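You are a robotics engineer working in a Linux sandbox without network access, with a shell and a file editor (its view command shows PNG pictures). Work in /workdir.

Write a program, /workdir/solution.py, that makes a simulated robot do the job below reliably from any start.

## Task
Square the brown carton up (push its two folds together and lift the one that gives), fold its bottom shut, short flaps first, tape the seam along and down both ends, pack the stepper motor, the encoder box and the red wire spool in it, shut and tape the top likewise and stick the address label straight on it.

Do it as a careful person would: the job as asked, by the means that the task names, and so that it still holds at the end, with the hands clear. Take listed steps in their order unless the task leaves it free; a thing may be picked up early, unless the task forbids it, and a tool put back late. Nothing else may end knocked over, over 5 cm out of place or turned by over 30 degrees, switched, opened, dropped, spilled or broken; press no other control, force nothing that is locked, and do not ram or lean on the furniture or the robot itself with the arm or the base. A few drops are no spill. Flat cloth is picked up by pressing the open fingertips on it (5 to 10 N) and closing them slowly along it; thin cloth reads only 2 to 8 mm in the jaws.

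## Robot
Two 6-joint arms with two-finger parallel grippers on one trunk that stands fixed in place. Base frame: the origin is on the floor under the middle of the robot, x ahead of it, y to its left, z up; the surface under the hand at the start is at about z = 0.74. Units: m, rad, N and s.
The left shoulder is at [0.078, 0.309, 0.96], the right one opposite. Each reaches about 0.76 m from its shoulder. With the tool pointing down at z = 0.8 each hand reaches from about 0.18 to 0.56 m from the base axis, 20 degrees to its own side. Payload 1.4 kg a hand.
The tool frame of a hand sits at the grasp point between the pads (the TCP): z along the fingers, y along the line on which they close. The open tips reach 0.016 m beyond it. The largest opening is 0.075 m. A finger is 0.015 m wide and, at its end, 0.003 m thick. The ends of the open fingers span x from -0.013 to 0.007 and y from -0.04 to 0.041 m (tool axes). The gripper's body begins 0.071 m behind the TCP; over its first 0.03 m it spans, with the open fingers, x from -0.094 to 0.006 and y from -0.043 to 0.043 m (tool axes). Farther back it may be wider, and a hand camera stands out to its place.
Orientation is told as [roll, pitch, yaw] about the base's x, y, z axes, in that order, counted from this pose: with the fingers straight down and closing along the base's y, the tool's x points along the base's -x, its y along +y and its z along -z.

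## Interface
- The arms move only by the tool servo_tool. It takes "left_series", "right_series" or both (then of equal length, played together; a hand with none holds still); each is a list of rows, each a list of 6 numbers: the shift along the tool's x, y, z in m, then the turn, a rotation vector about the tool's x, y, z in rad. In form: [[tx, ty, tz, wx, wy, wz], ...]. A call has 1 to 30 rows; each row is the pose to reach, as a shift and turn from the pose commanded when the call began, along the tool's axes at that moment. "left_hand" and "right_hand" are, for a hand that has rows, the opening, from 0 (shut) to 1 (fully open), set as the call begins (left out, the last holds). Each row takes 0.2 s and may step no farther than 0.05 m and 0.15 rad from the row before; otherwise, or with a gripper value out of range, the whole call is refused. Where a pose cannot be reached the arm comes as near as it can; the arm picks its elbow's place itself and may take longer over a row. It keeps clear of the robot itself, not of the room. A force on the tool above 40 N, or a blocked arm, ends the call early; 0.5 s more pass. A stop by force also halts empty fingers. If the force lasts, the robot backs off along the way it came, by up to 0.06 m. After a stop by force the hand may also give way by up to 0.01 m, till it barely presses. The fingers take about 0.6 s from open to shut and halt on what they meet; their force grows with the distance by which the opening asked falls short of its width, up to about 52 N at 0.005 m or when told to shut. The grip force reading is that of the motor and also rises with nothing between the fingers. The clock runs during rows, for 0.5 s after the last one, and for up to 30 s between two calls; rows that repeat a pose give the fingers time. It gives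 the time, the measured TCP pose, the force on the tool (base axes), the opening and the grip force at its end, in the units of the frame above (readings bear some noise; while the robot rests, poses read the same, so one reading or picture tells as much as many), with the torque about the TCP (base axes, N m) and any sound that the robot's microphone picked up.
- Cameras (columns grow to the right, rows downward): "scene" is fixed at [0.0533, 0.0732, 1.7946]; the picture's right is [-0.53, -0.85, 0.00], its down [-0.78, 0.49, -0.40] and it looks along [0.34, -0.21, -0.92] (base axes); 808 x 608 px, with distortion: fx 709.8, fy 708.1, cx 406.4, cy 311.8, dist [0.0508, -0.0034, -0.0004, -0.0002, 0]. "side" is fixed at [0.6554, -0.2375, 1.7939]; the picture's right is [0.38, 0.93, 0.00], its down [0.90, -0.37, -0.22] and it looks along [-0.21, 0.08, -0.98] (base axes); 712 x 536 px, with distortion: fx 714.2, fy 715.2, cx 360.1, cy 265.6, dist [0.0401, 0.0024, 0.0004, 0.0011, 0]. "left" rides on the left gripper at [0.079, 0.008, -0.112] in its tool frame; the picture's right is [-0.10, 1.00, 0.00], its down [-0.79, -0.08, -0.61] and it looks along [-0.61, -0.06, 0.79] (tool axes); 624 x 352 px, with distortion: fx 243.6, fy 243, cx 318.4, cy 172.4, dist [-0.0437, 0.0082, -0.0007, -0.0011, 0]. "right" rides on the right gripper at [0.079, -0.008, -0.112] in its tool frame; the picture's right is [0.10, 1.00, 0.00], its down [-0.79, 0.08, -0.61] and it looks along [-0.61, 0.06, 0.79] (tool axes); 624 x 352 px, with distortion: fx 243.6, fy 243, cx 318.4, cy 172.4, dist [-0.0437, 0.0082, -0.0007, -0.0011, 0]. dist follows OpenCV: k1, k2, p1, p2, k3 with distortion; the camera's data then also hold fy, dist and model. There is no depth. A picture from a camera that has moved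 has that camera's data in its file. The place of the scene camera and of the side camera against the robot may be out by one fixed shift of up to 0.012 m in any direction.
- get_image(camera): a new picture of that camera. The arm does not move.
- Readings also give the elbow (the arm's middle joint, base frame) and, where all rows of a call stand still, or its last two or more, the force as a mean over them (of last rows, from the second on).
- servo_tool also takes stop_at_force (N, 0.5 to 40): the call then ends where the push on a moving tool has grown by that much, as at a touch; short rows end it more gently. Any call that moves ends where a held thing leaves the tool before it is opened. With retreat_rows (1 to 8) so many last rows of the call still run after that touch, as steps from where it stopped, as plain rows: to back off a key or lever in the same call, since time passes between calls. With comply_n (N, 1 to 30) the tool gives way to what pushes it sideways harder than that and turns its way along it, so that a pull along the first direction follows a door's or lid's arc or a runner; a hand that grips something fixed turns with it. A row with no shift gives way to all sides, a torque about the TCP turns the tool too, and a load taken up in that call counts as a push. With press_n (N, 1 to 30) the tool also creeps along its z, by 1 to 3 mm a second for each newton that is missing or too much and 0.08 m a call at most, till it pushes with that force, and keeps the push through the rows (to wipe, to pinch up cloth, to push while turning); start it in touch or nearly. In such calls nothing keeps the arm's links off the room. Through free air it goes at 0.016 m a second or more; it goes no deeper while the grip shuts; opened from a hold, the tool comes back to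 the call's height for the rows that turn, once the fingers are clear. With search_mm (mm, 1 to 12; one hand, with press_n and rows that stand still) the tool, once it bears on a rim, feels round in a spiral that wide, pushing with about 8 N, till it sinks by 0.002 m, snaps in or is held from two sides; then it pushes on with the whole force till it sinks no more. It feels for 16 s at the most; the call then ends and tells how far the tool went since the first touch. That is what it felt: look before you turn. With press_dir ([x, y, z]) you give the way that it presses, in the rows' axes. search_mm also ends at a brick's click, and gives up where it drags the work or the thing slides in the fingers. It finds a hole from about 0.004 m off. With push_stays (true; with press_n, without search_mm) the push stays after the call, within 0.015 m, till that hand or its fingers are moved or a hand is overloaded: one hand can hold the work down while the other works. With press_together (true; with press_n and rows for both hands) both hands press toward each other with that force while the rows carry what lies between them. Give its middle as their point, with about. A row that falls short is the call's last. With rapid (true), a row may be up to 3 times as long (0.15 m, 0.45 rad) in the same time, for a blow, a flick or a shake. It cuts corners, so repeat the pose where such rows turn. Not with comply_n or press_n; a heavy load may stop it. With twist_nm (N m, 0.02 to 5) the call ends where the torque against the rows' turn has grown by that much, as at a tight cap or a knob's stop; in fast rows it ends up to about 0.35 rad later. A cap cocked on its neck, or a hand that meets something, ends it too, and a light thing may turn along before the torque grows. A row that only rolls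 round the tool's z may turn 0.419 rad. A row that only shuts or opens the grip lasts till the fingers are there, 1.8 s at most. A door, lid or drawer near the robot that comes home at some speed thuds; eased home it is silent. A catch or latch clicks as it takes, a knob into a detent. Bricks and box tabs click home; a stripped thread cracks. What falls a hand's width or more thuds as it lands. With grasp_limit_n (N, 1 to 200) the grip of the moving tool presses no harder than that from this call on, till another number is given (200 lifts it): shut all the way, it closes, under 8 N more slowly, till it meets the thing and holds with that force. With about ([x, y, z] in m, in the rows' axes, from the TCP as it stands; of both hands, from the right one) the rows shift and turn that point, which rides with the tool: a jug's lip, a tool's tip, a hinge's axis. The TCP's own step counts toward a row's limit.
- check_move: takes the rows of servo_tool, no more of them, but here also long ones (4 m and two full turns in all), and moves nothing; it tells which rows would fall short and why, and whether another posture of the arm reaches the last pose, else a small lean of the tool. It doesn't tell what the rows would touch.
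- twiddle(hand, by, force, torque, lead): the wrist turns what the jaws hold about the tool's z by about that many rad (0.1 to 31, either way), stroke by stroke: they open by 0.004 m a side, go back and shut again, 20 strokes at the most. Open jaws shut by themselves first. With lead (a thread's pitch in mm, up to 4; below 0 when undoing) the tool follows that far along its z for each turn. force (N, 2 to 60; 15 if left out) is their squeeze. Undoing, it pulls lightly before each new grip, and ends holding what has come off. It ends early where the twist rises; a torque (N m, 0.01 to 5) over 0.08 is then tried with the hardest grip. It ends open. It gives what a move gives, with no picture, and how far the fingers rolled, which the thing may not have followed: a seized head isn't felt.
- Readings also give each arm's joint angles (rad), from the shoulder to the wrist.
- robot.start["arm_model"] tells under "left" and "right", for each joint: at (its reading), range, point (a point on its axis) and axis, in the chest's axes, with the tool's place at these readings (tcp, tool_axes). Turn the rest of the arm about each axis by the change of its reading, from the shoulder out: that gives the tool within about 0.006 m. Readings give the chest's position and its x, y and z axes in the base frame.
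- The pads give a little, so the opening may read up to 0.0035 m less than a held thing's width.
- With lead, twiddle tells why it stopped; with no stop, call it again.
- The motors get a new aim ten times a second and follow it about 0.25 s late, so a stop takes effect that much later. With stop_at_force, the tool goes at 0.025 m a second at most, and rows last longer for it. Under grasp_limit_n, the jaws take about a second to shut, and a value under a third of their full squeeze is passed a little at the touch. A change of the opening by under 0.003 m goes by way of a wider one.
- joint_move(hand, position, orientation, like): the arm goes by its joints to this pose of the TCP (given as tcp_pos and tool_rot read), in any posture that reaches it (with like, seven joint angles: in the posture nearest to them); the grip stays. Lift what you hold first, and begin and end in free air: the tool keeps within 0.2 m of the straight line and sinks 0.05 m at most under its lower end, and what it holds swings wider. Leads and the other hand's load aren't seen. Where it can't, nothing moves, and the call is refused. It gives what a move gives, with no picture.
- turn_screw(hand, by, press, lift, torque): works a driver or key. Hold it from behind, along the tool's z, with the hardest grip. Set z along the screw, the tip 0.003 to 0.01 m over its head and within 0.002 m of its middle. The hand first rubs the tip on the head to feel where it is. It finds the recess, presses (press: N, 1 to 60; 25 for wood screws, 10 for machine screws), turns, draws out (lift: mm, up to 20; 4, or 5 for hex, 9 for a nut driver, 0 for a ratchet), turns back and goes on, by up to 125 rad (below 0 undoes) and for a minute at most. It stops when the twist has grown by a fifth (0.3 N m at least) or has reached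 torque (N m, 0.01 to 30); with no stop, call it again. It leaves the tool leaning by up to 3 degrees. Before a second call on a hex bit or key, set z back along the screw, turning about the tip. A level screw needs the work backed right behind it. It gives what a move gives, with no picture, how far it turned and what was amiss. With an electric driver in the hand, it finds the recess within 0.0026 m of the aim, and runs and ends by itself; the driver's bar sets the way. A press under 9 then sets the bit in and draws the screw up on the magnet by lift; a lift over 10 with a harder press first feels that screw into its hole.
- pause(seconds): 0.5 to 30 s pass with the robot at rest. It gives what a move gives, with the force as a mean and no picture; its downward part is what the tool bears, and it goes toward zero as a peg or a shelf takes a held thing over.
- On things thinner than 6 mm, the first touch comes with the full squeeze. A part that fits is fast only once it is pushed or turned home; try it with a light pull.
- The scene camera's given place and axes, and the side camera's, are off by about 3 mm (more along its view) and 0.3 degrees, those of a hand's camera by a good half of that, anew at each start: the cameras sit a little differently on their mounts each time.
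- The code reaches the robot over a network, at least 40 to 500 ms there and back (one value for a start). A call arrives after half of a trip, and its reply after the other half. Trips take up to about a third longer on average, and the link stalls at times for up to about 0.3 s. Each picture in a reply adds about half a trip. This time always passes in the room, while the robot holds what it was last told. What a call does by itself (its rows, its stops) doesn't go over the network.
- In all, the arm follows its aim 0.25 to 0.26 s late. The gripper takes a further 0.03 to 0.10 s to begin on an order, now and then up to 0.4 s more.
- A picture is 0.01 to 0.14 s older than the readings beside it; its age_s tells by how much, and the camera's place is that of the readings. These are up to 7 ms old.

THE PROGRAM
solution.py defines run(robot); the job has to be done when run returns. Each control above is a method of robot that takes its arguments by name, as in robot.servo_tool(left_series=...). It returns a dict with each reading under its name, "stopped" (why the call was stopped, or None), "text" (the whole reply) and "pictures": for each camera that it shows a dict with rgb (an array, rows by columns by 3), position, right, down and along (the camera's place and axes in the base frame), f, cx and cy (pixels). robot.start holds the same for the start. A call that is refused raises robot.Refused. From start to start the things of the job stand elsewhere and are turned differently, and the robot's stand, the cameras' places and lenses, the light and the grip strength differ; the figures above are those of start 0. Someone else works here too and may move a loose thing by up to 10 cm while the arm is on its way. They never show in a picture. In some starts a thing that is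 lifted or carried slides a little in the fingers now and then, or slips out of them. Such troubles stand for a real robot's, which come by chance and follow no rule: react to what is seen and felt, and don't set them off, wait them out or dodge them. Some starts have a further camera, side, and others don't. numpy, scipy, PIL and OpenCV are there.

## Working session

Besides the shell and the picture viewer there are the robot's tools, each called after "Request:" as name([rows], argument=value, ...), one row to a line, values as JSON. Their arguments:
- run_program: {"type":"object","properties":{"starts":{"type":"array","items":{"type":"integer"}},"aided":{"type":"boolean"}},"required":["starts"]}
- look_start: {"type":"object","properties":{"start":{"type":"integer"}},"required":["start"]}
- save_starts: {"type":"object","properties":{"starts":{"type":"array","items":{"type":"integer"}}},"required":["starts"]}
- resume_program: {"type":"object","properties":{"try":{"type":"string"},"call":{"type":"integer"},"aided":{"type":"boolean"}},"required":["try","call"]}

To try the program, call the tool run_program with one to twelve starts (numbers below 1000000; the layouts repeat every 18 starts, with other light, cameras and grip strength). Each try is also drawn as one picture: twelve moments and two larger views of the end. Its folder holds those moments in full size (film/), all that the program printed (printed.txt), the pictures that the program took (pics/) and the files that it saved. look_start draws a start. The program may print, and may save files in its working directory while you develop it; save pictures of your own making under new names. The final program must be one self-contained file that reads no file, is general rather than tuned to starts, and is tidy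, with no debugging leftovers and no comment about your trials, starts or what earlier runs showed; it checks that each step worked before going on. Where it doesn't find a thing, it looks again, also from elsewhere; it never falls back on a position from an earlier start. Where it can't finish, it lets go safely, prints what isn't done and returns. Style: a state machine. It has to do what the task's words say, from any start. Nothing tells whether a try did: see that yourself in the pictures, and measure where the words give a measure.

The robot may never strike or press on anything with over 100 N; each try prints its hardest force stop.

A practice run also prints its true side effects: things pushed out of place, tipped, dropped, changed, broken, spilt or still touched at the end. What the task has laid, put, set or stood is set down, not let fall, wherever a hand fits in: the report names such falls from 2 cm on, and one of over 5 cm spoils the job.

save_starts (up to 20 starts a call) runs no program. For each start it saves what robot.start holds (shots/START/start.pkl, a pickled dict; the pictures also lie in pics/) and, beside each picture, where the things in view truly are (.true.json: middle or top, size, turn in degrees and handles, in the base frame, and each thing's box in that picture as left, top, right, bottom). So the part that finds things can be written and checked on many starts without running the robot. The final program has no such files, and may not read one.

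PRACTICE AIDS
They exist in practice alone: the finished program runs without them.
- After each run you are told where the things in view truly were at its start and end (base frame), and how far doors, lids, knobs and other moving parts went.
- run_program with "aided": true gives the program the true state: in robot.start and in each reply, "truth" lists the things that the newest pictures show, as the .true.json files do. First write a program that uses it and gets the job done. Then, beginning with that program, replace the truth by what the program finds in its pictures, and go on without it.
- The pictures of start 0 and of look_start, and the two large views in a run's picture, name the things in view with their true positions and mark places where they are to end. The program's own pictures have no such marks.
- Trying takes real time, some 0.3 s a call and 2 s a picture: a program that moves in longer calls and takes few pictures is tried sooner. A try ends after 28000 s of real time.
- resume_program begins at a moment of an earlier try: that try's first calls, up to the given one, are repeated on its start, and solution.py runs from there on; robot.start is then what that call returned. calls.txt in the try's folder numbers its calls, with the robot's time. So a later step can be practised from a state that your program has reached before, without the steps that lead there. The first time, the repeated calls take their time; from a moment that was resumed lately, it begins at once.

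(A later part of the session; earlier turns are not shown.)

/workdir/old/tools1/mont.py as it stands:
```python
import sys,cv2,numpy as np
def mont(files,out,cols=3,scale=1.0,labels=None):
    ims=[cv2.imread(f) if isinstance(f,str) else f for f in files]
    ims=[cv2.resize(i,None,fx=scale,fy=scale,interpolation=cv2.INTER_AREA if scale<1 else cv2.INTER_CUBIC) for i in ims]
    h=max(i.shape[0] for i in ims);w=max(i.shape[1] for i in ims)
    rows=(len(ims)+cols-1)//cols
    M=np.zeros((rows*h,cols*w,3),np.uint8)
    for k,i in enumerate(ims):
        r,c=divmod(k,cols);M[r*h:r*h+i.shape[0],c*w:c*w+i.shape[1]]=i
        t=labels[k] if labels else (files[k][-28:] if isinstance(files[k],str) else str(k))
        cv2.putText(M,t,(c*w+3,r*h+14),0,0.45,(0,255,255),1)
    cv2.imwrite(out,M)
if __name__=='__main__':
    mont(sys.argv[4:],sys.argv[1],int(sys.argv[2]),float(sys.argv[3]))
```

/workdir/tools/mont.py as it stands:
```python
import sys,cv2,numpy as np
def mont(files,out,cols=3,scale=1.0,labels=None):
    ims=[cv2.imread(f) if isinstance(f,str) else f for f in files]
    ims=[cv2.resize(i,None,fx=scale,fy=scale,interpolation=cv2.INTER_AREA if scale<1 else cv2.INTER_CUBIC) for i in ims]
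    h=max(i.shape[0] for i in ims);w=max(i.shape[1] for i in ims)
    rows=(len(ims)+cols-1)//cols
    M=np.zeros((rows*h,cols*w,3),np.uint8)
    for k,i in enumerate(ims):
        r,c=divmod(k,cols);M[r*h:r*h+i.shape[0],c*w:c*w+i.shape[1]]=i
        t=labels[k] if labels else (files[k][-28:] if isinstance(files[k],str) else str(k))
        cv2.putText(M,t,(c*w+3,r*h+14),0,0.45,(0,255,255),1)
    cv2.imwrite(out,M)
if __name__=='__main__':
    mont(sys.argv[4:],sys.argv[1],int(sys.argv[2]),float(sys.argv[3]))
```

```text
truly, parts that move: brown carton left bottom flap turns from 90 (shut) to 0 (open) degrees: 0 at the start, 0 to 127.9 on the way, 89.7 at the end; brown carton front bottom flap turns from 90 (shut) to 0 (open) degrees: 0 at the start, -0.1 to 90.3 on the way, 90 at the end; brown carton left wall turns from 90 (shut) to 0 (open) degrees: 2 at the start, 2 to 135 on the way, 87.6 at the end; brown carton back bottom flap turns from 90 (shut) to 0 (open) degrees: 0 at the start, -3.4 to 90.3 on the way, 90 at the end; brown carton right bottom flap turns from 90 (shut) to 0 (open) degrees: -0 at the start, -0 to 142.8 on the way, 89.7 at the end; brown carton back wall turns from 90 (shut) to 0 (open) degrees: 178 at the start, 45 to 178 on the way, 92.4 at the end; brown carton left top flap turns from 90 (shut) to 0 (open) degrees: 0 at the start, -77.7 to 117.5 on the way, 89.9 at the end; brown carton front top flap turns from 90 (shut) to 0 (open) degrees: 0 at the start, -2 to 90.3 on the way, 90.2 at the end
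fold_long: a finger has missed the rim
fold_long: a finger has missed the rim

start 203: the program ran to its end; ended at 1323 s after 510 calls; force stops 1, the hardest at 40 N; side effects: none; picture: runs/053_start203/film.png
truly, at the start (base frame, m): brown carton middle [0.48, -0.173, 0.742], turned -96.0 degrees; stepper motor middle [0.556, 0.174, 0.77], turned -166.0 degrees; brown carton inside top [0.441, -0.169, 0.823], turned -96.0 degrees; encoder box middle [0.445, 0.126, 0.762], turned -138.0 degrees; red wire spool middle [0.588, 0.006, 0.759], turned -85.0 degrees; address label middle [0.7, 0.055, 0.815], turned -89.0 degrees; brown carton front bottom flap middle [0.394, -0.164, 0.742], turned to 0.0 degrees (shut 90.0, open 0.0); brown carton back bottom flap middle [0.377, -0.323, 0.751], turned to 0.0 degrees (shut 90.0, open 0.0); brown carton left bottom flap middle [0.401, -0.134, 0.748], turned to 0.0 degrees (shut 90.0, open 0.0); brown carton back wall middle [0.463, -0.332, 0.751], turned to 178.0 degrees (shut 90.0, open 0.0); brown carton left wall middle [0.483, -0.143, 0.748], turned to 2.0 degrees (shut 90.0, open 0.0); brown carton left top flap middle [0.565, -0.152, 0.748], turned to 0.0 degrees (shut 90.0, open 0.0); brown carton front top flap middle [0.566, -0.183, 0.742], turned to 0.0 degrees (shut 90.0, open 0.0); brown carton back top flap middle [0.548, -0.342, 0.751], turned to 0.0 degrees (shut 90.0, open 0.0)
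truly, at the end (base frame, m): brown carton middle [0.533, -0.175, 0.787], turned -106.0 degrees; stepper motor middle [0.49, -0.081, 0.777], turned -113.0 degrees; brown carton inside top [0.454, -0.152, 0.748], turned -106.0 degrees; encoder box middle [0.455, -0.223, 0.77], turned 94.0 degrees; red wire spool middle [0.461, -0.148, 0.764], turned -36.0 degrees; address label middle [0.7, 0.055, 0.815], turned -89.0 degrees; brown carton right top flap middle [0.42, -0.268, 0.869], turned to -10.6 degrees (shut 90.0, open 0.0); brown carton right wall middle [0.422, -0.26, 0.787], turned to 88.9 degrees (shut 90.0, open 0.0); red tape gun middle [0.566, -0.565, 0.769], turned 26.0 degrees; brown carton back top flap middle [0.379, -0.133, 0.873], turned to 6.4 degrees (shut 90.0, open 0.0); brown carton right bottom flap middle [0.433, -0.221, 0.745], turned to 89.7 degrees (shut 90.0, open 0.0); brown carton front top flap middle [0.532, -0.175, 0.874], turned to 0.1 degrees (shut 90.0, open 0.0); brown carton back wall middle [0.375, -0.132, 0.787], turned to 91.1 degrees (shut 90.0, open 0.0)
truly, parts that move: brown carton front bottom flap turns from 90 (shut) to 0 (open) degrees: 0 at the start, -1.2 to 90.3 on the way, 90 at the end; brown carton back bottom flap turns from 90 (shut) to 0 (open) degrees: 0 at the start, -3 to 90.3 on the way, 90 at the end; brown carton left bottom flap turns from 90 (shut) to 0 (open) degrees: 0 at the start, 0 to 129.2 on the way, 89.7 at the end; brown carton back wall turns from 90 (shut) to 0 (open) degrees: 178 at the start, 45 to 178 on the way, 91.1 at the end; brown carton left wall turns from 90 (shut) to 0 (open) degrees: 2 at the start, 2 to 135 on the way, 88.9 at the end; brown carton left top flap turns from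 90 (shut) to 0 (open) degrees: 0 at the start, -72.9 to 3 on the way, -9.4 at the end; brown carton front top flap turns from 90 (shut) to 0 (open) degrees: 0 at the start, -8.3 to 8.5 on the way, 0.1 at the end; brown carton back top flap turns from 90 (shut) to 0 (open) degrees: 0 at the start, 0 to 18.3 on the way, 6.4 at the end
fold_long: the near flap has not come down
fold_long: a finger has missed the rim
fold_long: the near flap has not come down
fold_long: a finger has missed the rim
fold_long: a finger has missed the rim
fold_long: a finger has missed the rim
fold_long: a finger has missed the rim
fold_long: a finger has missed the rim
fold_long: a finger has missed the rim
Not done: the step "fold long", and all that follows it.

start 204: the program ran to its end; ended at 1384 s after 577 calls; force stops 0; side effects: none; picture: runs/053_start204/film.png
truly, at the start (base frame, m): brown carton middle [0.468, -0.158, 0.742], turned -98.0 degrees; stepper motor middle [0.332, 0.115, 0.77], turned 41.0 degrees; brown carton inside top [0.429, -0.152, 0.823], turned -98.0 degrees; encoder box middle [0.535, 0.058, 0.762], turned -140.0 degrees; red wire spool middle [0.627, -0.021, 0.759], turned -4.0 degrees; address label middle [0.625, 0.092, 0.815], turned -88.0 degrees; brown carton back bottom flap middle [0.361, -0.304, 0.751], turned to 0.0 degrees (shut 90.0, open 0.0); brown carton front bottom flap middle [0.382, -0.146, 0.742], turned to 0.0 degrees (shut 90.0, open 0.0); brown carton left bottom flap middle [0.39, -0.117, 0.748], turned to 0.0 degrees (shut 90.0, open 0.0); brown carton back wall middle [0.446, -0.316, 0.751], turned to 178.0 degrees (shut 90.0, open 0.0); brown carton left wall middle [0.472, -0.128, 0.748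], turned to 2.0 degrees (shut 90.0, open 0.0); brown carton back top flap middle [0.532, -0.328, 0.751], turned to 0.0 degrees (shut 90.0, open 0.0); brown carton front top flap middle [0.554, -0.169, 0.742], turned to 0.0 degrees (shut 90.0, open 0.0); brown carton left top flap middle [0.554, -0.139, 0.748], turned to 0.0 degrees (shut 90.0, open 0.0); red tape gun middle [0.494, -0.561, 0.769], turned 10.0 degrees
truly, at the end (base frame, m): brown carton middle [0.493, -0.101, 0.787], turned -54.0 degrees; stepper motor middle [0.388, -0.095, 0.777], turned 117.0 degrees; brown carton inside top [0.427, -0.149, 0.748], turned -54.0 degrees; encoder box middle [0.454, -0.209, 0.77], turned 136.0 degrees; red wire spool middle [0.423, -0.135, 0.765], turned -22.0 degrees; address label middle [0.444, -0.105, 0.835], turned -144.0 degrees; red tape gun middle [0.485, -0.562, 0.769], turned 23.0 degrees; brown carton back wall middle [0.365, -0.202, 0.787], turned to 92.4 degrees (shut 90.0, open 0.0); brown carton back top flap middle [0.398, -0.178, 0.833], turned to 90.0 degrees (shut 90.0, open 0.0); brown carton right top flap middle [0.47, -0.21, 0.829], turned to 90.0 degrees (shut 90.0, open 0.0); brown carton right wall middle [0.495, -0.242, 0.787], turned to 87.6 degrees (shut 90.0, open 0.0); brown carton back bottom flap middle [0.398, -0.178, 0.742], turned to 90.0 degrees (shut 90.0, open 0.0); brown carton front top flap middle [0.46, -0.125, 0.833], turned to 90.2 degrees (shut 90.0, open 0.0)
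truly, parts that move: brown carton back bottom flap turns from 90 (shut) to 0 (open) degrees: 0 at the start, -0.9 to 90.3 on the way, 90 at the end; brown carton front bottom flap turns from 90 (shut) to 0 (open) degrees: 0 at the start, -0.4 to 90.3 on the way, 90 at the end; brown carton left bottom flap turns from 90 (shut) to 0 (open) degrees: 0 at the start, 0 to 129.5 on the way, 89.7 at the end; brown carton back wall turns from 90 (shut) to 0 (open) degrees: 178 at the start, 45 to 178 on the way, 92.4 at the end; brown carton left wall turns from 90 (shut) to 0 (open) degrees: 2 at the start, 2 to 135 on the way, 87.6 at the end; brown carton back top flap turns from 90 (shut) to 0 (open) degrees: 0 at the start, -1.5 to 90.3 on the way, 90 at the end; brown carton front top flap turns from 90 (shut) to 0 (open) degrees: 0 at the start, -3 to 90.3 on the way, 90.2 at the end; brown carton left top flap turns from 90 (shut) to 0 (open) degrees: 0 at the start, -76.5 to 114.5 on the way, 90 at the end
fold_long: a finger has missed the rim
fold_long: a finger has missed the rim
fold_long: a finger has missed the rim
return_gun: a move ended early: stopped in row 2 (right hand): the held thing left the tool; the commanded pose is now the measured one

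start 205: the program ran to its end; ended at 1447 s after 575 calls; force stops 0; side effects: none; picture: runs/053_start205/film.png
truly, at the start (base frame, m): brown carton middle [0.463, -0.17, 0.742], turned -53.0 degrees; stepper motor middle [0.362, 0.009, 0.77], turned -91.0 degrees; brown carton inside top [0.431, -0.194, 0.823], turned -53.0 degrees; encoder box middle [0.448, 0.041, 0.762], turned 127.0 degrees; red wire spool middle [0.569, 0.056, 0.759], turned -63.0 degrees; address label middle [0.615, -0.08, 0.815], turned -86.0 degrees; brown carton left bottom flap middle [0.379, -0.196, 0.748], turned to 0.0 degrees (shut 90.0, open 0.0); brown carton front bottom flap middle [0.394, -0.222, 0.742], turned to 0.0 degrees (shut 90.0, open 0.0); brown carton left wall middle [0.445, -0.146, 0.748], turned to 2.0 degrees (shut 90.0, open 0.0); brown carton back bottom flap middle [0.49, -0.35, 0.751], turned to 0.0 degrees (shut 90.0, open 0.0); brown carton right bottom flap middle [0.511, -0.372, 0.745], turned to -0.0 degrees (shut 90.0, open 0.0); brown carton left top flap middle [0.511, -0.097, 0.748], turned to 0.0 degrees (shut 90.0, open 0.0); brown carton back wall middle [0.559, -0.298, 0.751], turned to 178.0 degrees (shut 90.0, open 0.0); brown carton front top flap middle [0.532, -0.118, 0.742], turned to 0.0 degrees (shut 90.0, open 0.0); brown carton right wall middle [0.577, -0.322, 0.745], turned to 2.0 degrees (shut 90.0, open 0.0); brown carton back top flap middle [0.628, -0.246, 0.751], turned to 0.0 degrees (shut 90.0, open 0.0)
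truly, at the end (base frame, m): brown carton middle [0.512, -0.211, 0.787], turned -70.0 degrees; stepper motor middle [0.407, -0.172, 0.777], turned 98.0 degrees; brown carton inside top [0.435, -0.239, 0.748], turned -70.0 degrees; encoder box middle [0.45, -0.294, 0.77], turned -64.0 degrees; red wire spool middle [0.427, -0.23, 0.764], turned -28.0 degrees; address label middle [0.459, -0.198, 0.835], turned -164.0 degrees; brown carton right top flap middle [0.459, -0.302, 0.829], turned to 89.9 degrees (shut 90.0, open 0.0); brown carton back top flap middle [0.394, -0.246, 0.833], turned to 89.9 degrees (shut 90.0, open 0.0); brown carton back wall middle [0.356, -0.26, 0.787], turned to 87.8 degrees (shut 90.0, open 0.0); brown carton right wall middle [0.471, -0.341, 0.787], turned to 92.2 degrees (shut 90.0, open 0.0); red tape gun middle [0.509, -0.619, 0.769], turned 17.0 degrees; brown carton back bottom flap middle [0.394, -0.246, 0.742], turned to 90.0 degrees (shut 90.0, open 0.0); brown carton front top flap middle [0.473, -0.225, 0.833], turned to 90.2 degrees (shut 90.0, open 0.0); brown carton left top flap middle [0.408, -0.169, 0.829], turned to 89.9 degrees (shut 90.0, open 0.0); brown carton front bottom flap middle [0.473, -0.225, 0.742], turned to 90.0 degrees (shut 90.0, open 0.0); brown carton left bottom flap middle [0.408, -0.169, 0.745], turned to 89.7 degrees (shut 90.0, open 0.0)
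truly, parts that move: brown carton left bottom flap turns from 90 (shut) to 0 (open) degrees: 0 at the start, 0 to 128 on the way, 89.7 at the end; brown carton front bottom flap turns from 90 (shut) to 0 (open) degrees: 0 at the start, 0 to 90.3 on the way, 90 at the end; brown carton left wall turns from 90 (shut) to 0 (open) degrees: 2 at the start, 2 to 135 on the way, 92.2 at the end; brown carton back bottom flap turns from 90 (shut) to 0 (open) degrees: 0 at the start, 0 to 90.3 on the way, 90 at the end; brown carton right bottom flap turns from 90 (shut) to 0 (open) degrees: -0 at the start, -0.1 to 139.1 on the way, 89.7 at the end; brown carton left top flap turns from 90 (shut) to 0 (open) degrees: 0 at the start, -71.5 to 114.3 on the way, 89.9 at the end; brown carton back wall turns from 90 (shut) to 0 (open) degrees: 178 at the start, 45 to 178 on the way, 87.8 at the end; brown carton front top flap turns from 90 (shut) to 0 (open) degrees: 0 at the start, -2.1 to 90.3 on the way, 90.2 at the end
fold_far: the near flap is not held flat

start 206: the program ran to its end; ended at 1359 s after 644 calls; force stops 0; side effects: none; picture: runs/053_start206/film.png
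truly, at the start (base frame, m): brown carton middle [0.511, -0.137, 0.742], turned -70.0 degrees; stepper motor middle [0.525, 0.07, 0.77], turned 166.0 degrees; brown carton inside top [0.474, -0.15, 0.823], turned -70.0 degrees; encoder box middle [0.482, 0.178, 0.762], turned -6.0 degrees; red wire spool middle [0.599, 0.172, 0.759], turned -170.0 degrees; address label middle [0.703, 0.131, 0.815], turned -113.0 degrees; brown carton left bottom flap middle [0.424, -0.136, 0.748], turned to 0.0 degrees (shut 90.0, open 0.0); brown carton front bottom flap middle [0.43, -0.166, 0.742], turned to 0.0 degrees (shut 90.0, open 0.0); brown carton left wall middle [0.501, -0.108, 0.748], turned to 2.0 degrees (shut 90.0, open 0.0); brown carton left top flap middle [0.579, -0.08, 0.748], turned to 0.0 degrees (shut 90.0, open 0.0); brown carton back bottom flap middle [0.484, -0.316, 0.751], turned to 0.0 degrees (shut 90.0, open 0.0); brown carton front top flap middle [0.593, -0.107, 0.742], turned to 0.0 degrees (shut 90.0, open 0.0); brown carton right bottom flap middle [0.498, -0.343, 0.745], turned to -0.0 degrees (shut 90.0, open 0.0); brown carton back wall middle [0.566, -0.287, 0.751], turned to 178.0 degrees (shut 90.0, open 0.0); brown carton right wall middle [0.576, -0.316, 0.745], turned to 2.0 degrees (shut 90.0, open 0.0); brown carton back top flap middle [0.647, -0.258, 0.751], turned to 0.0 degrees (shut 90.0, open 0.0)
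truly, at the end (base frame, m): brown carton middle [0.519, -0.101, 0.787], turned -51.0 degrees; stepper motor middle [0.409, -0.102, 0.777], turned 30.0 degrees; brown carton inside top [0.455, -0.153, 0.748], turned -51.0 degrees; encoder box middle [0.501, -0.204, 0.77], turned -32.0 degrees; red wire spool middle [0.445, -0.139, 0.765], turned -20.0 degrees; address label middle [0.468, -0.115, 0.835], turned -141.0 degrees; brown carton back wall middle [0.395, -0.209, 0.787], turned to 91.9 degrees (shut 90.0, open 0.0); brown carton back top flap middle [0.427, -0.183, 0.833], turned to 89.8 degrees (shut 90.0, open 0.0); brown carton right top flap middle [0.501, -0.211, 0.829], turned to 89.7 degrees (shut 90.0, open 0.0); red tape gun middle [0.596, -0.505, 0.769], turned 65.0 degrees; brown carton right wall middle [0.528, -0.242, 0.787], turned to 88.1 degrees (shut 90.0, open 0.0); brown carton back bottom flap middle [0.427, -0.183, 0.742], turned to 90.0 degrees (shut 90.0, open 0.0)
truly, parts that move: brown carton left bottom flap turns from 90 (shut) to 0 (open) degrees: 0 at the start, 0 to 130.5 on the way, 89.7 at the end; brown carton front bottom flap turns from 90 (shut) to 0 (open) degrees: 0 at the start, 0 to 90.3 on the way, 90 at the end; brown carton left wall turns from 90 (shut) to 0 (open) degrees: 2 at the start, 2 to 135 on the way, 88.1 at the end; brown carton left top flap turns from 90 (shut) to 0 (open) degrees: 0 at the start, -78.7 to 115.4 on the way, 89.7 at the end; brown carton back bottom flap turns from 90 (shut) to 0 (open) degrees: 0 at the start, 0 to 90.3 on the way, 90 at the end; brown carton front top flap turns from 90 (shut) to 0 (open) degrees: 0 at the start, -2.8 to 90.3 on the way, 90 at the end; brown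 carton right bottom flap turns from 90 (shut) to 0 (open) degrees: -0 at the start, -0 to 141.4 on the way, 89.7 at the end; brown carton back wall turns from 90 (shut) to 0 (open) degrees: 178 at the start, 45 to 178 on the way, 91.9 at the end
raise_fold: a move ended early: stopped in row 1 (right hand): the arm was blocked; the commanded pose is now the measured one
drawing back: a move ended early: stopped in row 9 (right hand): the arm was blocked; the commanded pose is now the measured one
raise_fold: the fingertips have missed the folds
square_up: a move ended early: stopped in row 6 (right hand): the arm was blocked; the commanded pose is now the measured one
drawing back: a move ended early: stopped in row 4 (right hand): the arm was blocked; the commanded pose is now the measured one
tidy: the tape gun was not gripped
Not done: the step "tidy", and all that follows it.

start 207: the program ran to its end; ended at 1318 s after 595 calls; force stops 0; side effects: none; picture: runs/053_start207/film.png
truly, at the start (base frame, m): brown carton middle [0.445, -0.132, 0.742], turned -93.0 degrees; stepper motor middle [0.292, 0.22, 0.77], turned 103.0 degrees; brown carton inside top [0.405, -0.13, 0.823], turned -93.0 degrees; encoder box middle [0.417, 0.087, 0.762], turned -56.0 degrees; red wire spool middle [0.306, 0.139, 0.759], turned -20.0 degrees; address label middle [0.563, 0.11, 0.815], turned -90.0 degrees; brown carton front bottom flap middle [0.358, -0.128, 0.742], turned to 0.0 degrees (shut 90.0, open 0.0); brown carton left bottom flap middle [0.364, -0.098, 0.748], turned to 0.0 degrees (shut 90.0, open 0.0); brown carton back bottom flap middle [0.351, -0.288, 0.751], turned to 0.0 degrees (shut 90.0, open 0.0); brown carton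 left wall middle [0.446, -0.102, 0.748], turned to 2.0 degrees (shut 90.0, open 0.0); brown carton right bottom flap middle [0.353, -0.318, 0.745], turned to -0.0 degrees (shut 90.0, open 0.0); brown carton back wall middle [0.437, -0.292, 0.751], turned to 178.0 degrees (shut 90.0, open 0.0); brown carton right wall middle [0.436, -0.322, 0.745], turned to 2.0 degrees (shut 90.0, open 0.0); label feeder middle [0.599, 0.111, 0.777], turned -90.0 degrees; brown carton left top flap middle [0.528, -0.106, 0.748], turned to 0.0 degrees (shut 90.0, open 0.0); brown carton front top flap middle [0.531, -0.136, 0.742], turned to 0.0 degrees (shut 90.0, open 0.0)
truly, at the end (base frame, m): brown carton middle [0.499, -0.114, 0.787], turned -57.0 degrees; stepper motor middle [0.376, -0.099, 0.777], turned 124.0 degrees; brown carton inside top [0.431, -0.158, 0.748], turned -57.0 degrees; encoder box middle [0.458, -0.213, 0.77], turned 135.0 degrees; red wire spool middle [0.426, -0.148, 0.764], turned -50.0 degrees; address label middle [0.447, -0.114, 0.835], turned -147.0 degrees; red tape gun middle [0.461, -0.517, 0.769], turned 17.0 degrees; brown carton back wall middle [0.363, -0.204, 0.787], turned to 90.3 degrees (shut 90.0, open 0.0); brown carton back top flap middle [0.397, -0.181, 0.833], turned to 90.0 degrees (shut 90.0, open 0.0); brown carton right top flap middle [0.47, -0.218, 0.829], turned to 89.9 degrees (shut 90.0, open 0.0); brown carton right wall middle [0.492, -0.252, 0.787], turned to 89.7 degrees (shut 90.0, open 0.0); brown carton back bottom flap middle [0.397, -0.181, 0.742], turned to 90.0 degrees (shut 90.0, open 0.0); brown carton front top flap middle [0.465, -0.136, 0.833], turned to 90.2 degrees (shut 90.0, open 0.0); brown carton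 left top flap middle [0.392, -0.099, 0.829], turned to 89.9 degrees (shut 90.0, open 0.0)
truly, parts that move: brown carton front bottom flap turns from 90 (shut) to 0 (open) degrees: 0 at the start, 0 to 90.3 on the way, 90 at the end; brown carton left bottom flap turns from 90 (shut) to 0 (open) degrees: 0 at the start, 0 to 128.3 on the way, 89.7 at the end; brown carton back bottom flap turns from 90 (shut) to 0 (open) degrees: 0 at the start, -0.3 to 90.3 on the way, 90 at the end; brown carton left wall turns from 90 (shut) to 0 (open) degrees: 2 at the start, 2 to 135 on the way, 89.7 at the end; brown carton right bottom flap turns from 90 (shut) to 0 (open) degrees: -0 at the start, -0 to 141.6 on the way, 89.7 at the end; brown carton back wall turns from 90 (shut) to 0 (open) degrees: 178 at the start, 45 to 178 on the way, 90.3 at the end; brown carton right wall turns from 90 (shut) to 0 (open) degrees: 2 at the start, 2 to 135 on the way, 89.7 at the end; brown carton left top flap turns from 90 (shut) to 0 (open) degrees: 0 at the start, -74 to 119 on the way, 89.9 at the end
fold_long: a finger has missed the rim
fold_long: a finger has missed the rim
fold_long: a finger has missed the rim
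fold_long: the near flap has not come down
pack: the stepper motor is no longer where it was seen
fold_long: a finger has missed the rim
fold_long: a finger has missed the rim

start 208: the program ran to its end; ended at 975 s after 467 calls; force stops 0; side effects: none; picture: runs/053_start208/film.png
truly, at the start (base frame, m): brown carton middle [0.45, -0.11, 0.742], turned -90.0 degrees; stepper motor middle [0.615, 0.005, 0.77], turned -65.0 degrees; brown carton inside top [0.41, -0.11, 0.823], turned -90.0 degrees; encoder box middle [0.308, 0.22, 0.762], turned 65.0 degrees; red wire spool middle [0.505, 0.165, 0.759], turned 92.0 degrees; address label middle [0.576, 0.145, 0.815], turned -90.0 degrees; brown carton left bottom flap middle [0.368, -0.08, 0.748], turned to 0.0 degrees (shut 90.0, open 0.0); brown carton front bottom flap middle [0.364, -0.11, 0.742], turned to 0.0 degrees (shut 90.0, open 0.0); brown carton left wall middle [0.45, -0.08, 0.748], turned to 2.0 degrees (shut 90.0, open 0.0); brown carton back bottom flap middle [0.364, -0.27, 0.751], turned to 0.0 degrees (shut 90.0, open 0.0); brown carton back wall middle [0.45, -0.27, 0.751], turned to 178.0 degrees (shut 90.0, open 0.0); brown carton left top flap middle [0.532, -0.08, 0.748], turned to 0.0 degrees (shut 90.0, open 0.0); brown carton front top flap middle [0.536, -0.11, 0.742], turned to 0.0 degrees (shut 90.0, open 0.0); brown carton back top flap middle [0.536, -0.27, 0.751], turned to 0.0 degrees (shut 90.0, open 0.0); label feeder middle [0.611, 0.145, 0.777], turned -90.0 degrees
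truly, at the end (base frame, m): brown carton middle [0.504, -0.108, 0.787], turned -56.0 degrees; stepper motor middle [0.392, -0.094, 0.777], turned -65.0 degrees; brown carton inside top [0.436, -0.155, 0.748], turned -56.0 degrees; encoder box middle [0.466, -0.217, 0.77], turned -46.0 degrees; red wire spool middle [0.429, -0.151, 0.764], turned 136.0 degrees; address label middle [0.452, -0.114, 0.835], turned -146.0 degrees; red tape gun middle [0.503, -0.513, 0.769], turned 10.0 degrees; brown carton back wall middle [0.369, -0.201, 0.787], turned to 90.3 degrees (shut 90.0, open 0.0); brown carton back top flap middle [0.402, -0.178, 0.833], turned to 89.9 degrees (shut 90.0, open 0.0); brown carton right top flap middle [0.476, -0.214, 0.829], turned to 89.8 degrees (shut 90.0, open 0.0); brown carton right wall middle [0.499, -0.247, 0.787], turned to 89.7 degrees (shut 90.0, open 0.0); brown carton back bottom flap middle [0.402, -0.178, 0.742], turned to 90.0 degrees (shut 90.0, open 0.0); brown carton front top flap middle [0.47, -0.131, 0.833], turned to 90.1 degrees (shut 90.0, open 0.0)
truly, parts that move: brown carton left bottom flap turns from 90 (shut) to 0 (open) degrees: 0 at the start, 0 to 129.3 on the way, 89.7 at the end; brown carton front bottom flap turns from 90 (shut) to 0 (open) degrees: 0 at the start, 0 to 90.3 on the way, 90 at the end; brown carton left wall turns from 90 (shut) to 0 (open) degrees: 2 at the start, 2 to 135 on the way, 89.7 at the end; brown carton back bottom flap turns from 90 (shut) to 0 (open) degrees: 0 at the start, -3.9 to 90.3 on the way, 90 at the end; brown carton back wall turns from 90 (shut) to 0 (open) degrees: 178 at the start, 45 to 178 on the way, 90.3 at the end; brown carton left top flap turns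 from 90 (shut) to 0 (open) degrees: 0 at the start, -80 to 117.5 on the way, 89.8 at the end; brown carton front top flap turns from 90 (shut) to 0 (open) degrees: 0 at the start, -2.6 to 90.3 on the way, 90.1 at the end; brown carton back top flap turns from 90 (shut) to 0 (open) degrees: 0 at the start, 0 to 90.3 on the way, 89.9 at the end

start 209: the program ran to its end; ended at 1237 s after 496 calls; force stops 1, the hardest at 40 N; side effects: none; picture: runs/053_start209/film.png
truly, at the start (base frame, m): brown carton middle [0.315, -0.195, 0.742], turned 0.0 degrees; stepper motor middle [0.415, -0.026, 0.77], turned 58.0 degrees; brown carton inside top [0.315, -0.235, 0.823], turned 0.0 degrees; encoder box middle [0.273, 0.139, 0.762], turned -104.0 degrees; red wire spool middle [0.32, 0.009, 0.759], turned -23.0 degrees; address label middle [0.483, 0.118, 0.815], turned -77.0 degrees; brown carton left bottom flap middle [0.284, -0.277, 0.748], turned to 0.0 degrees (shut 90.0, open 0.0); brown carton left wall middle [0.285, -0.195, 0.748], turned to 2.0 degrees (shut 90.0, open 0.0); brown carton front bottom flap middle [0.314, -0.282, 0.742], turned to 0.1 degrees (shut 90.0, open 0.0); brown carton left top flap middle [0.286, -0.113, 0.748], turned to 0.0 degrees (shut 90.0, open 0.0); brown carton front top flap middle [0.316, -0.109, 0.742], turned to 0.0 degrees (shut 90.0, open 0.0); brown carton back bottom flap middle [0.474, -0.283, 0.751], turned to 0.0 degrees (shut 90.0, open 0.0); brown carton back wall middle [0.475, -0.197, 0.751], turned to 178.0 degrees (shut 90.0, open 0.0); brown carton right bottom flap middle [0.504, -0.279, 0.745], turned to 0.0 degrees (shut 90.0, open 0.0); brown carton back top flap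 middle [0.476, -0.11, 0.751], turned to 0.0 degrees (shut 90.0, open 0.0); brown carton right top flap middle [0.506, -0.114, 0.745], turned to 0.3 degrees (shut 90.0, open 0.0)
truly, at the end (base frame, m): brown carton middle [0.48, -0.18, 0.787], turned -111.0 degrees; stepper motor middle [0.441, -0.088, 0.777], turned 61.0 degrees; brown carton inside top [0.404, -0.15, 0.748], turned -111.0 degrees; encoder box middle [0.389, -0.219, 0.77], turned -102.0 degrees; red wire spool middle [0.408, -0.148, 0.764], turned 153.0 degrees; address label middle [0.483, 0.118, 0.815], turned -77.0 degrees; brown carton right top flap middle [0.361, -0.262, 0.869], turned to -10.9 degrees (shut 90.0, open 0.0); red tape gun middle [0.413, -0.569, 0.769], turned 10.0 degrees; brown carton right wall middle [0.363, -0.255, 0.787], turned to 89.2 degrees (shut 90.0, open 0.0); brown carton right bottom flap middle [0.378, -0.217, 0.745], turned to 89.7 degrees (shut 90.0, open 0.0); brown carton back top flap middle [0.331, -0.124, 0.874], turned to 5.5 degrees (shut 90.0, open 0.0); brown carton front top flap middle [0.481, -0.18, 0.874], turned to -0.3 degrees (shut 90.0, open 0.0); brown carton back wall middle [0.327, -0.122, 0.787], turned to 90.8 degrees (shut 90.0, open 0.0); brown carton back bottom flap middle [0.365, -0.137, 0.742], turned to 90.0 degrees (shut 90.0, open 0.0)
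truly, parts that move: brown carton left bottom flap turns from 90 (shut) to 0 (open) degrees: 0 at the start, 0 to 131.6 on the way, 89.7 at the end; brown carton left wall turns from 90 (shut) to 0 (open) degrees: 2 at the start, 2 to 135 on the way, 89.2 at the end; brown carton front bottom flap turns from 90 (shut) to 0 (open) degrees: 0.1 at the start, 0.1 to 90.3 on the way, 90 at the end; brown carton left top flap turns from 90 (shut) to 0 (open) degrees: 0 at the start, -78.4 to 2.3 on the way, -10.2 at the end; brown carton front top flap turns from 90 (shut) to 0 (open) degrees: 0 at the start, -7.2 to 8.8 on the way, -0.3 at the end; brown carton back bottom flap turns from 90 (shut) to 0 (open) degrees: 0 at the start, -2.1 to 90.3 on the way, 90 at the end; brown carton back wall turns from 90 (shut) to 0 (open) degrees: 178 at the start, 45 to 178 on the way, 90.8 at the end; brown carton right bottom flap turns from 90 (shut) to 0 (open) degrees: 0 at the start, -0.1 to 142.6 on the way, 89.7 at the end
align: a move ended early: out of reach
fold_long: the near flap has not come down
fold_long: a finger has missed the rim
fold_long: a finger has missed the rim
fold_long: a finger has missed the rim
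fold_long: a finger has missed the rim
fold_long: a finger has missed the rim
fold_long: a finger has missed the rim
Not done: the step "fold long", and all that follows it.

start 210: the program ran to its end; ended at 1224 s after 518 calls; force stops 0; side effects: none; picture: runs/053_start210/film.png
truly, at the start (base frame, m): brown carton middle [0.402, -0.271, 0.742], turned -92.0 degrees; stepper motor middle [0.625, -0.116, 0.77], turned -54.0 degrees; brown carton inside top [0.363, -0.269, 0.823], turned -92.0 degrees; encoder box middle [0.34, 0.026, 0.762], turned -14.0 degrees; red wire spool middle [0.429, -0.054, 0.759], turned 79.0 degrees; address label middle [0.569, 0.0, 0.815], turned -69.0 degrees; brown carton front bottom flap middle [0.316, -0.268, 0.742], turned to 0.0 degrees (shut 90.0, open 0.0); brown carton left bottom flap middle [0.321, -0.238, 0.748], turned to 0.0 degrees (shut 90.0, open 0.0); brown carton back bottom flap middle [0.311, -0.428, 0.751], turned to 0.0 degrees (shut 90.0, open 0.0); brown carton left wall middle [0.403, -0.241, 0.748], turned to 2.0 degrees (shut 90.0, open 0.0); brown carton right bottom flap middle [0.314, -0.458, 0.745], turned to -0.0 degrees (shut 90.0, open 0.0); brown carton back wall middle [0.397, -0.431, 0.751], turned to 178.0 degrees (shut 90.0, open 0.0); brown carton right wall middle [0.396, -0.461, 0.745], turned to 2.0 degrees (shut 90.0, open 0.0); brown carton left top flap middle [0.486, -0.243, 0.748], turned to 0.0 degrees (shut 90.0, open 0.0); brown carton front top flap middle [0.489, -0.273, 0.742], turned to 0.0 degrees (shut 90.0, open 0.0); brown carton back top flap middle [0.484, -0.433, 0.751], turned to 0.0 degrees (shut 90.0, open 0.0)
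truly, at the end (base frame, m): brown carton middle [0.498, -0.187, 0.787], turned -55.0 degrees; stepper motor middle [0.393, -0.17, 0.777], turned 27.0 degrees; brown carton inside top [0.43, -0.234, 0.748], turned -55.0 degrees; encoder box middle [0.484, -0.28, 0.77], turned -41.0 degrees; red wire spool middle [0.432, -0.219, 0.765], turned -39.0 degrees; address label middle [0.451, -0.193, 0.835], turned -147.0 degrees; brown carton back wall middle [0.367, -0.286, 0.787], turned to 92.4 degrees (shut 90.0, open 0.0); brown carton back top flap middle [0.4, -0.262, 0.833], turned to 89.9 degrees (shut 90.0, open 0.0); brown carton right top flap middle [0.472, -0.296, 0.829], turned to 89.9 degrees (shut 90.0, open 0.0); brown carton right wall middle [0.496, -0.328, 0.787], turned to 87.6 degrees (shut 90.0, open 0.0); brown carton back bottom flap middle [0.4, -0.262, 0.742], turned to 90.0 degrees (shut 90.0, open 0.0); brown carton right bottom flap middle [0.472, -0.296, 0.745], turned to 89.7 degrees (shut 90.0, open 0.0); brown carton left top flap middle [0.393, -0.177, 0.829], turned to 89.9 degrees (shut 90.0, open 0.0); brown carton front top flap middle [0.464, -0.21, 0.833], turned to 90.2 degrees (shut 90.0, open 0.0); red tape gun middle [0.508, -0.668, 0.769], turned 13.0 degrees; brown carton left wall middle [0.368, -0.145, 0.787], turned to 87.6 degrees (shut 90.0, open 0.0)
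truly, parts that move: brown carton front bottom flap turns from 90 (shut) to 0 (open) degrees: 0 at the start, -0.1 to 90.3 on the way, 90 at the end; brown carton left bottom flap turns from 90 (shut) to 0 (open) degrees: 0 at the start, 0 to 130.5 on the way, 89.7 at the end; brown carton back bottom flap turns from 90 (shut) to 0 (open) degrees: 0 at the start, 0 to 90.3 on the way, 90 at the end; brown carton left wall turns from 90 (shut) to 0 (open) degrees: 2 at the start, 2 to 135 on the way, 87.6 at the end; brown carton right bottom flap turns from 90 (shut) to 0 (open) degrees: -0 at the start, -0.1 to 140.1 on the way, 89.7 at the end; brown carton back wall turns from 90 (shut) to 0 (open) degrees: 178 at the start, 45 to 178 on the way, 92.4 at the end; brown carton right wall turns from 90 (shut) to 0 (open) degrees: 2 at the start, 2 to 135 on the way, 87.6 at the end; brown carton left top flap turns from 90 (shut) to 0 (open) degrees: 0 at the start, -72.7 to 118 on the way, 89.9 at the end
fold_long: a finger has missed the rim

start 211: the program ran to its end; ended at 1050 s after 474 calls; force stops 0; side effects: none; picture: runs/053_start211/film.png
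truly, at the start (base frame, m): brown carton middle [0.411, -0.183, 0.742], turned -87.0 degrees; stepper motor middle [0.516, 0.013, 0.77], turned -65.0 degrees; brown carton inside top [0.371, -0.185, 0.823], turned -87.0 degrees; encoder box middle [0.559, 0.105, 0.762], turned 74.0 degrees; red wire spool middle [0.399, 0.015, 0.759], turned -20.0 degrees; address label middle [0.663, -0.031, 0.815], turned -88.0 degrees; brown carton front bottom flap middle [0.325, -0.188, 0.742], turned to 0.0 degrees (shut 90.0, open 0.0); brown carton left bottom flap middle [0.327, -0.158, 0.748], turned to 0.0 degrees (shut 90.0, open 0.0); brown carton back bottom flap middle [0.334, -0.348, 0.751], turned to 0.0 degrees (shut 90.0, open 0.0); brown carton left wall middle [0.409, -0.153, 0.748], turned to 2.0 degrees (shut 90.0, open 0.0); brown carton back wall middle [0.421, -0.342, 0.751], turned to 178.0 degrees (shut 90.0, open 0.0); brown carton right bottom flap middle [0.34, -0.377, 0.745], turned to -0.0 degrees (shut 90.0, open 0.0); brown carton right wall middle [0.422, -0.373, 0.745], turned to 2.0 degrees (shut 90.0, open 0.0); brown carton left top flap middle [0.491, -0.148, 0.748], turned to 0.0 degrees (shut 90.0, open 0.0); brown carton front top flap middle [0.497, -0.178, 0.742], turned to 0.0 degrees (shut 90.0, open 0.0); brown carton back top flap middle [0.507, -0.337, 0.751], turned to 0.0 degrees (shut 90.0, open 0.0)
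truly, at the end (base frame, m): brown carton middle [0.473, -0.191, 0.787], turned -56.0 degrees; stepper motor middle [0.368, -0.173, 0.777], turned 22.0 degrees; brown carton inside top [0.406, -0.237, 0.748], turned -56.0 degrees; encoder box middle [0.442, -0.299, 0.77], turned 131.0 degrees; red wire spool middle [0.401, -0.229, 0.764], turned 118.0 degrees; address label middle [0.424, -0.192, 0.835], turned -146.0 degrees; brown carton back top flap middle [0.374, -0.264, 0.833], turned to 89.9 degrees (shut 90.0, open 0.0); brown carton back wall middle [0.34, -0.286, 0.787], turned to 91.5 degrees (shut 90.0, open 0.0); brown carton right top flap middle [0.446, -0.298, 0.829], turned to 89.9 degrees (shut 90.0, open 0.0); brown carton right wall middle [0.469, -0.332, 0.787], turned to 88.5 degrees (shut 90.0, open 0.0); brown carton back bottom flap middle [0.374, -0.264, 0.742], turned to 90.0 degrees (shut 90.0, open 0.0); brown carton front top flap middle [0.44, -0.214, 0.833], turned to 90.2 degrees (shut 90.0, open 0.0); brown carton left top flap middle [0.368, -0.179, 0.829], turned to 89.9 degrees (shut 90.0, open 0.0); red tape gun middle [0.558, -0.619, 0.769], turned 21.0 degrees; brown carton left wall middle [0.344, -0.146, 0.787], turned to 88.5 degrees (shut 90.0, open 0.0); brown carton left bottom flap middle [0.368, -0.179, 0.745], turned to 89.7 degrees (shut 90.0, open 0.0)
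truly, parts that move: brown carton front bottom flap turns from 90 (shut) to 0 (open) degrees: 0 at the start, -0.7 to 90.3 on the way, 90 at the end; brown carton left bottom flap turns from 90 (shut) to 0 (open) degrees: 0 at the start, 0 to 132.3 on the way, 89.7 at the end; brown carton back bottom flap turns from 90 (shut) to 0 (open) degrees: 0 at the start, -0.7 to 90.3 on the way, 90 at the end; brown carton left wall turns from 90 (shut) to 0 (open) degrees: 2 at the start, 2 to 135 on the way, 88.5 at the end; brown carton back wall turns from 90 (shut) to 0 (open) degrees: 178 at the start, 45 to 178 on the way, 91.5 at the end; brown carton right bottom flap turns from 90 (shut) to 0 (open) degrees: -0 at the start, -0 to 139.5 on the way, 89.7 at the end; brown carton right wall turns from 90 (shut) to 0 (open) degrees: 2 at the start, 2 to 135 on the way, 88.5 at the end; brown carton left top flap turns from 90 (shut) to 0 (open) degrees: 0 at the start, -75.7 to 117.9 on the way, 89.9 at the end
```

```bash
cd /workdir; ls runs/053_start209 runs/053_start209/film | head -30; ls runs/053_start209/pics | wc -l; ls runs/053_start209/pics | grep png | tail -30 | tr '\n' ' '
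```

```text
runs/053_start209:
calls.txt
film
film.png
pics
printed.txt
solution.py

runs/053_start209/film:
00_0s.png
01_30s.png
02_94s.png
03_140s.png
04_201s.png
05_282s.png
06_446s.png
07_613s.png
08_762s.png
09_896s.png
10_1107s.png
11_1237s.png
182
376_left.png 378_left.png 382_left.png 397_left.png 399_left.png 403_right.png 423_left.png 426_right.png 434_left.png 436_right.png 448_left.png 450_right.png 458_left.png 460_right.png 469_left.png 471_right.png 479_left.png 481_right.png 490_left.png 492_right.png 500_left.png 502_right.png 511_left.png 513_right.png 521_left.png 523_right.png 532_left.png 534_right.png 542_left.png 544_right.png 
```

View /workdir/runs/053_start206/film.png

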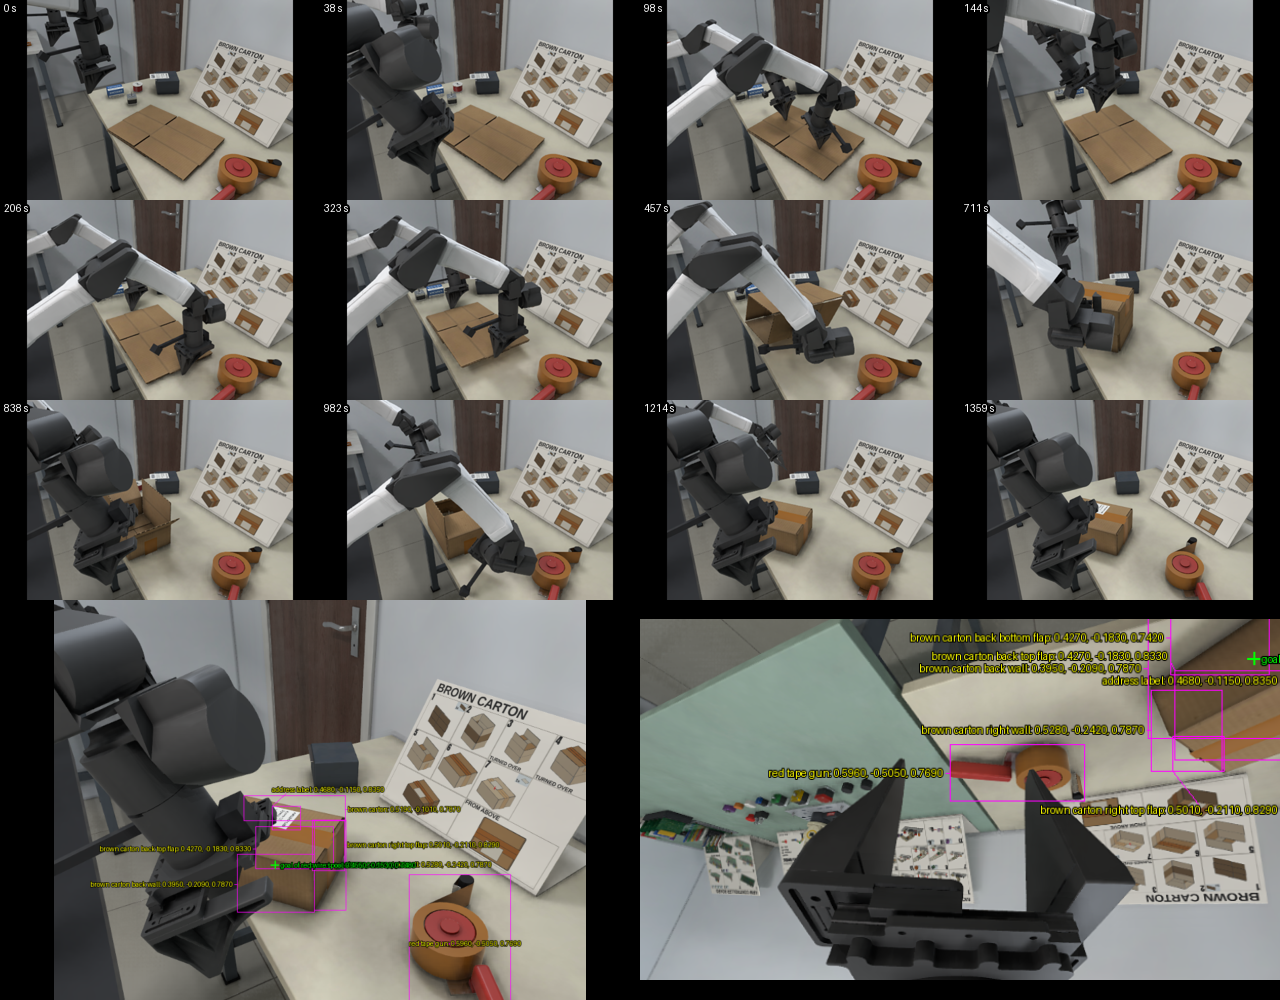

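```bash
cd /workdir; r=runs/053_start209; sed -n '335,440p' $r/calls.txt | awk '{printf "%s:%s%s ", $1,$2,substr($4,1,1)}'; echo; python3 tools/mont.py v/a.png 4 0.6 $r/film/08_762s.png $r/film/09_896s.png $r/film/10_1107s.png $r/film/11_1237s.png $r/pics/399_left.png $r/pics/403_right.png $r/pics/423_left.png $r/pics/426_right.png $r/pics/434_left.png $r/pics/436_right.png $r/pics/448_left.png $r/pics/450_right.png
```

```text
335:809.0s 336:810.3s 337:812.0s 338:814.6s 339:816.5s 340:820.9s 341:823.7s 342:824.7s 343:826.7s 344:828.8s 345:831.3s 346:835.3s 347:835.7g 348:838.4s 349:838.7g 350:845.1s 351:850.2s 352:850.5g 353:852.3s 354:853.7s 355:854.8s 356:856.0s 357:857.5s 358:860.1s 359:862.0s 360:866.4s 361:869.0s 362:870.1s 363:871.7s 364:873.4s 365:875.8s 366:880.1s 367:884.0s 368:885.0s 369:889.5s 370:891.8s 371:895.0s 372:895.3g 373:897.9s 374:898.2g 375:904.8s 376:908.4s 377:909.5s 378:912.0s 379:914.5s 380:916.9s 381:920.9s 382:921.2g 383:924.9s 384:925.2g 385:929.5s 386:933.5s 387:937.0s 388:940.4s 389:942.1s 390:943.1j 391:947.1s 392:948.1j 393:952.0s 394:955.8s 395:956.1g 396:959.3s 397:959.6g 398:966.6s 399:969.8s 400:970.9s 401:973.3s 402:975.8s 403:978.2s 404:981.7s 405:982.0g 406:986.3s 407:986.7g 408:991.5s 409:995.2s 410:999.1s 411:1001.4s 412:1005.7s 413:1009.4s 414:1013.1s 415:1013.5g 416:1016.8s 417:1017.1g 418:1024.4s 419:1027.0s 420:1028.0s 421:1030.5s 422:1033.1s 423:1035.5s 424:1038.0s 425:1038.3g 426:1042.1s 427:1042.4g 428:1047.3s 429:1050.9s 430:1054.8s 431:1057.1s 432:1061.4s 433:1065.1s 434:1068.9s 435:1069.2g 436:1072.4s 437:1072.7g 438:1080.5s 439:1083.0s 440:1084.1s 
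```

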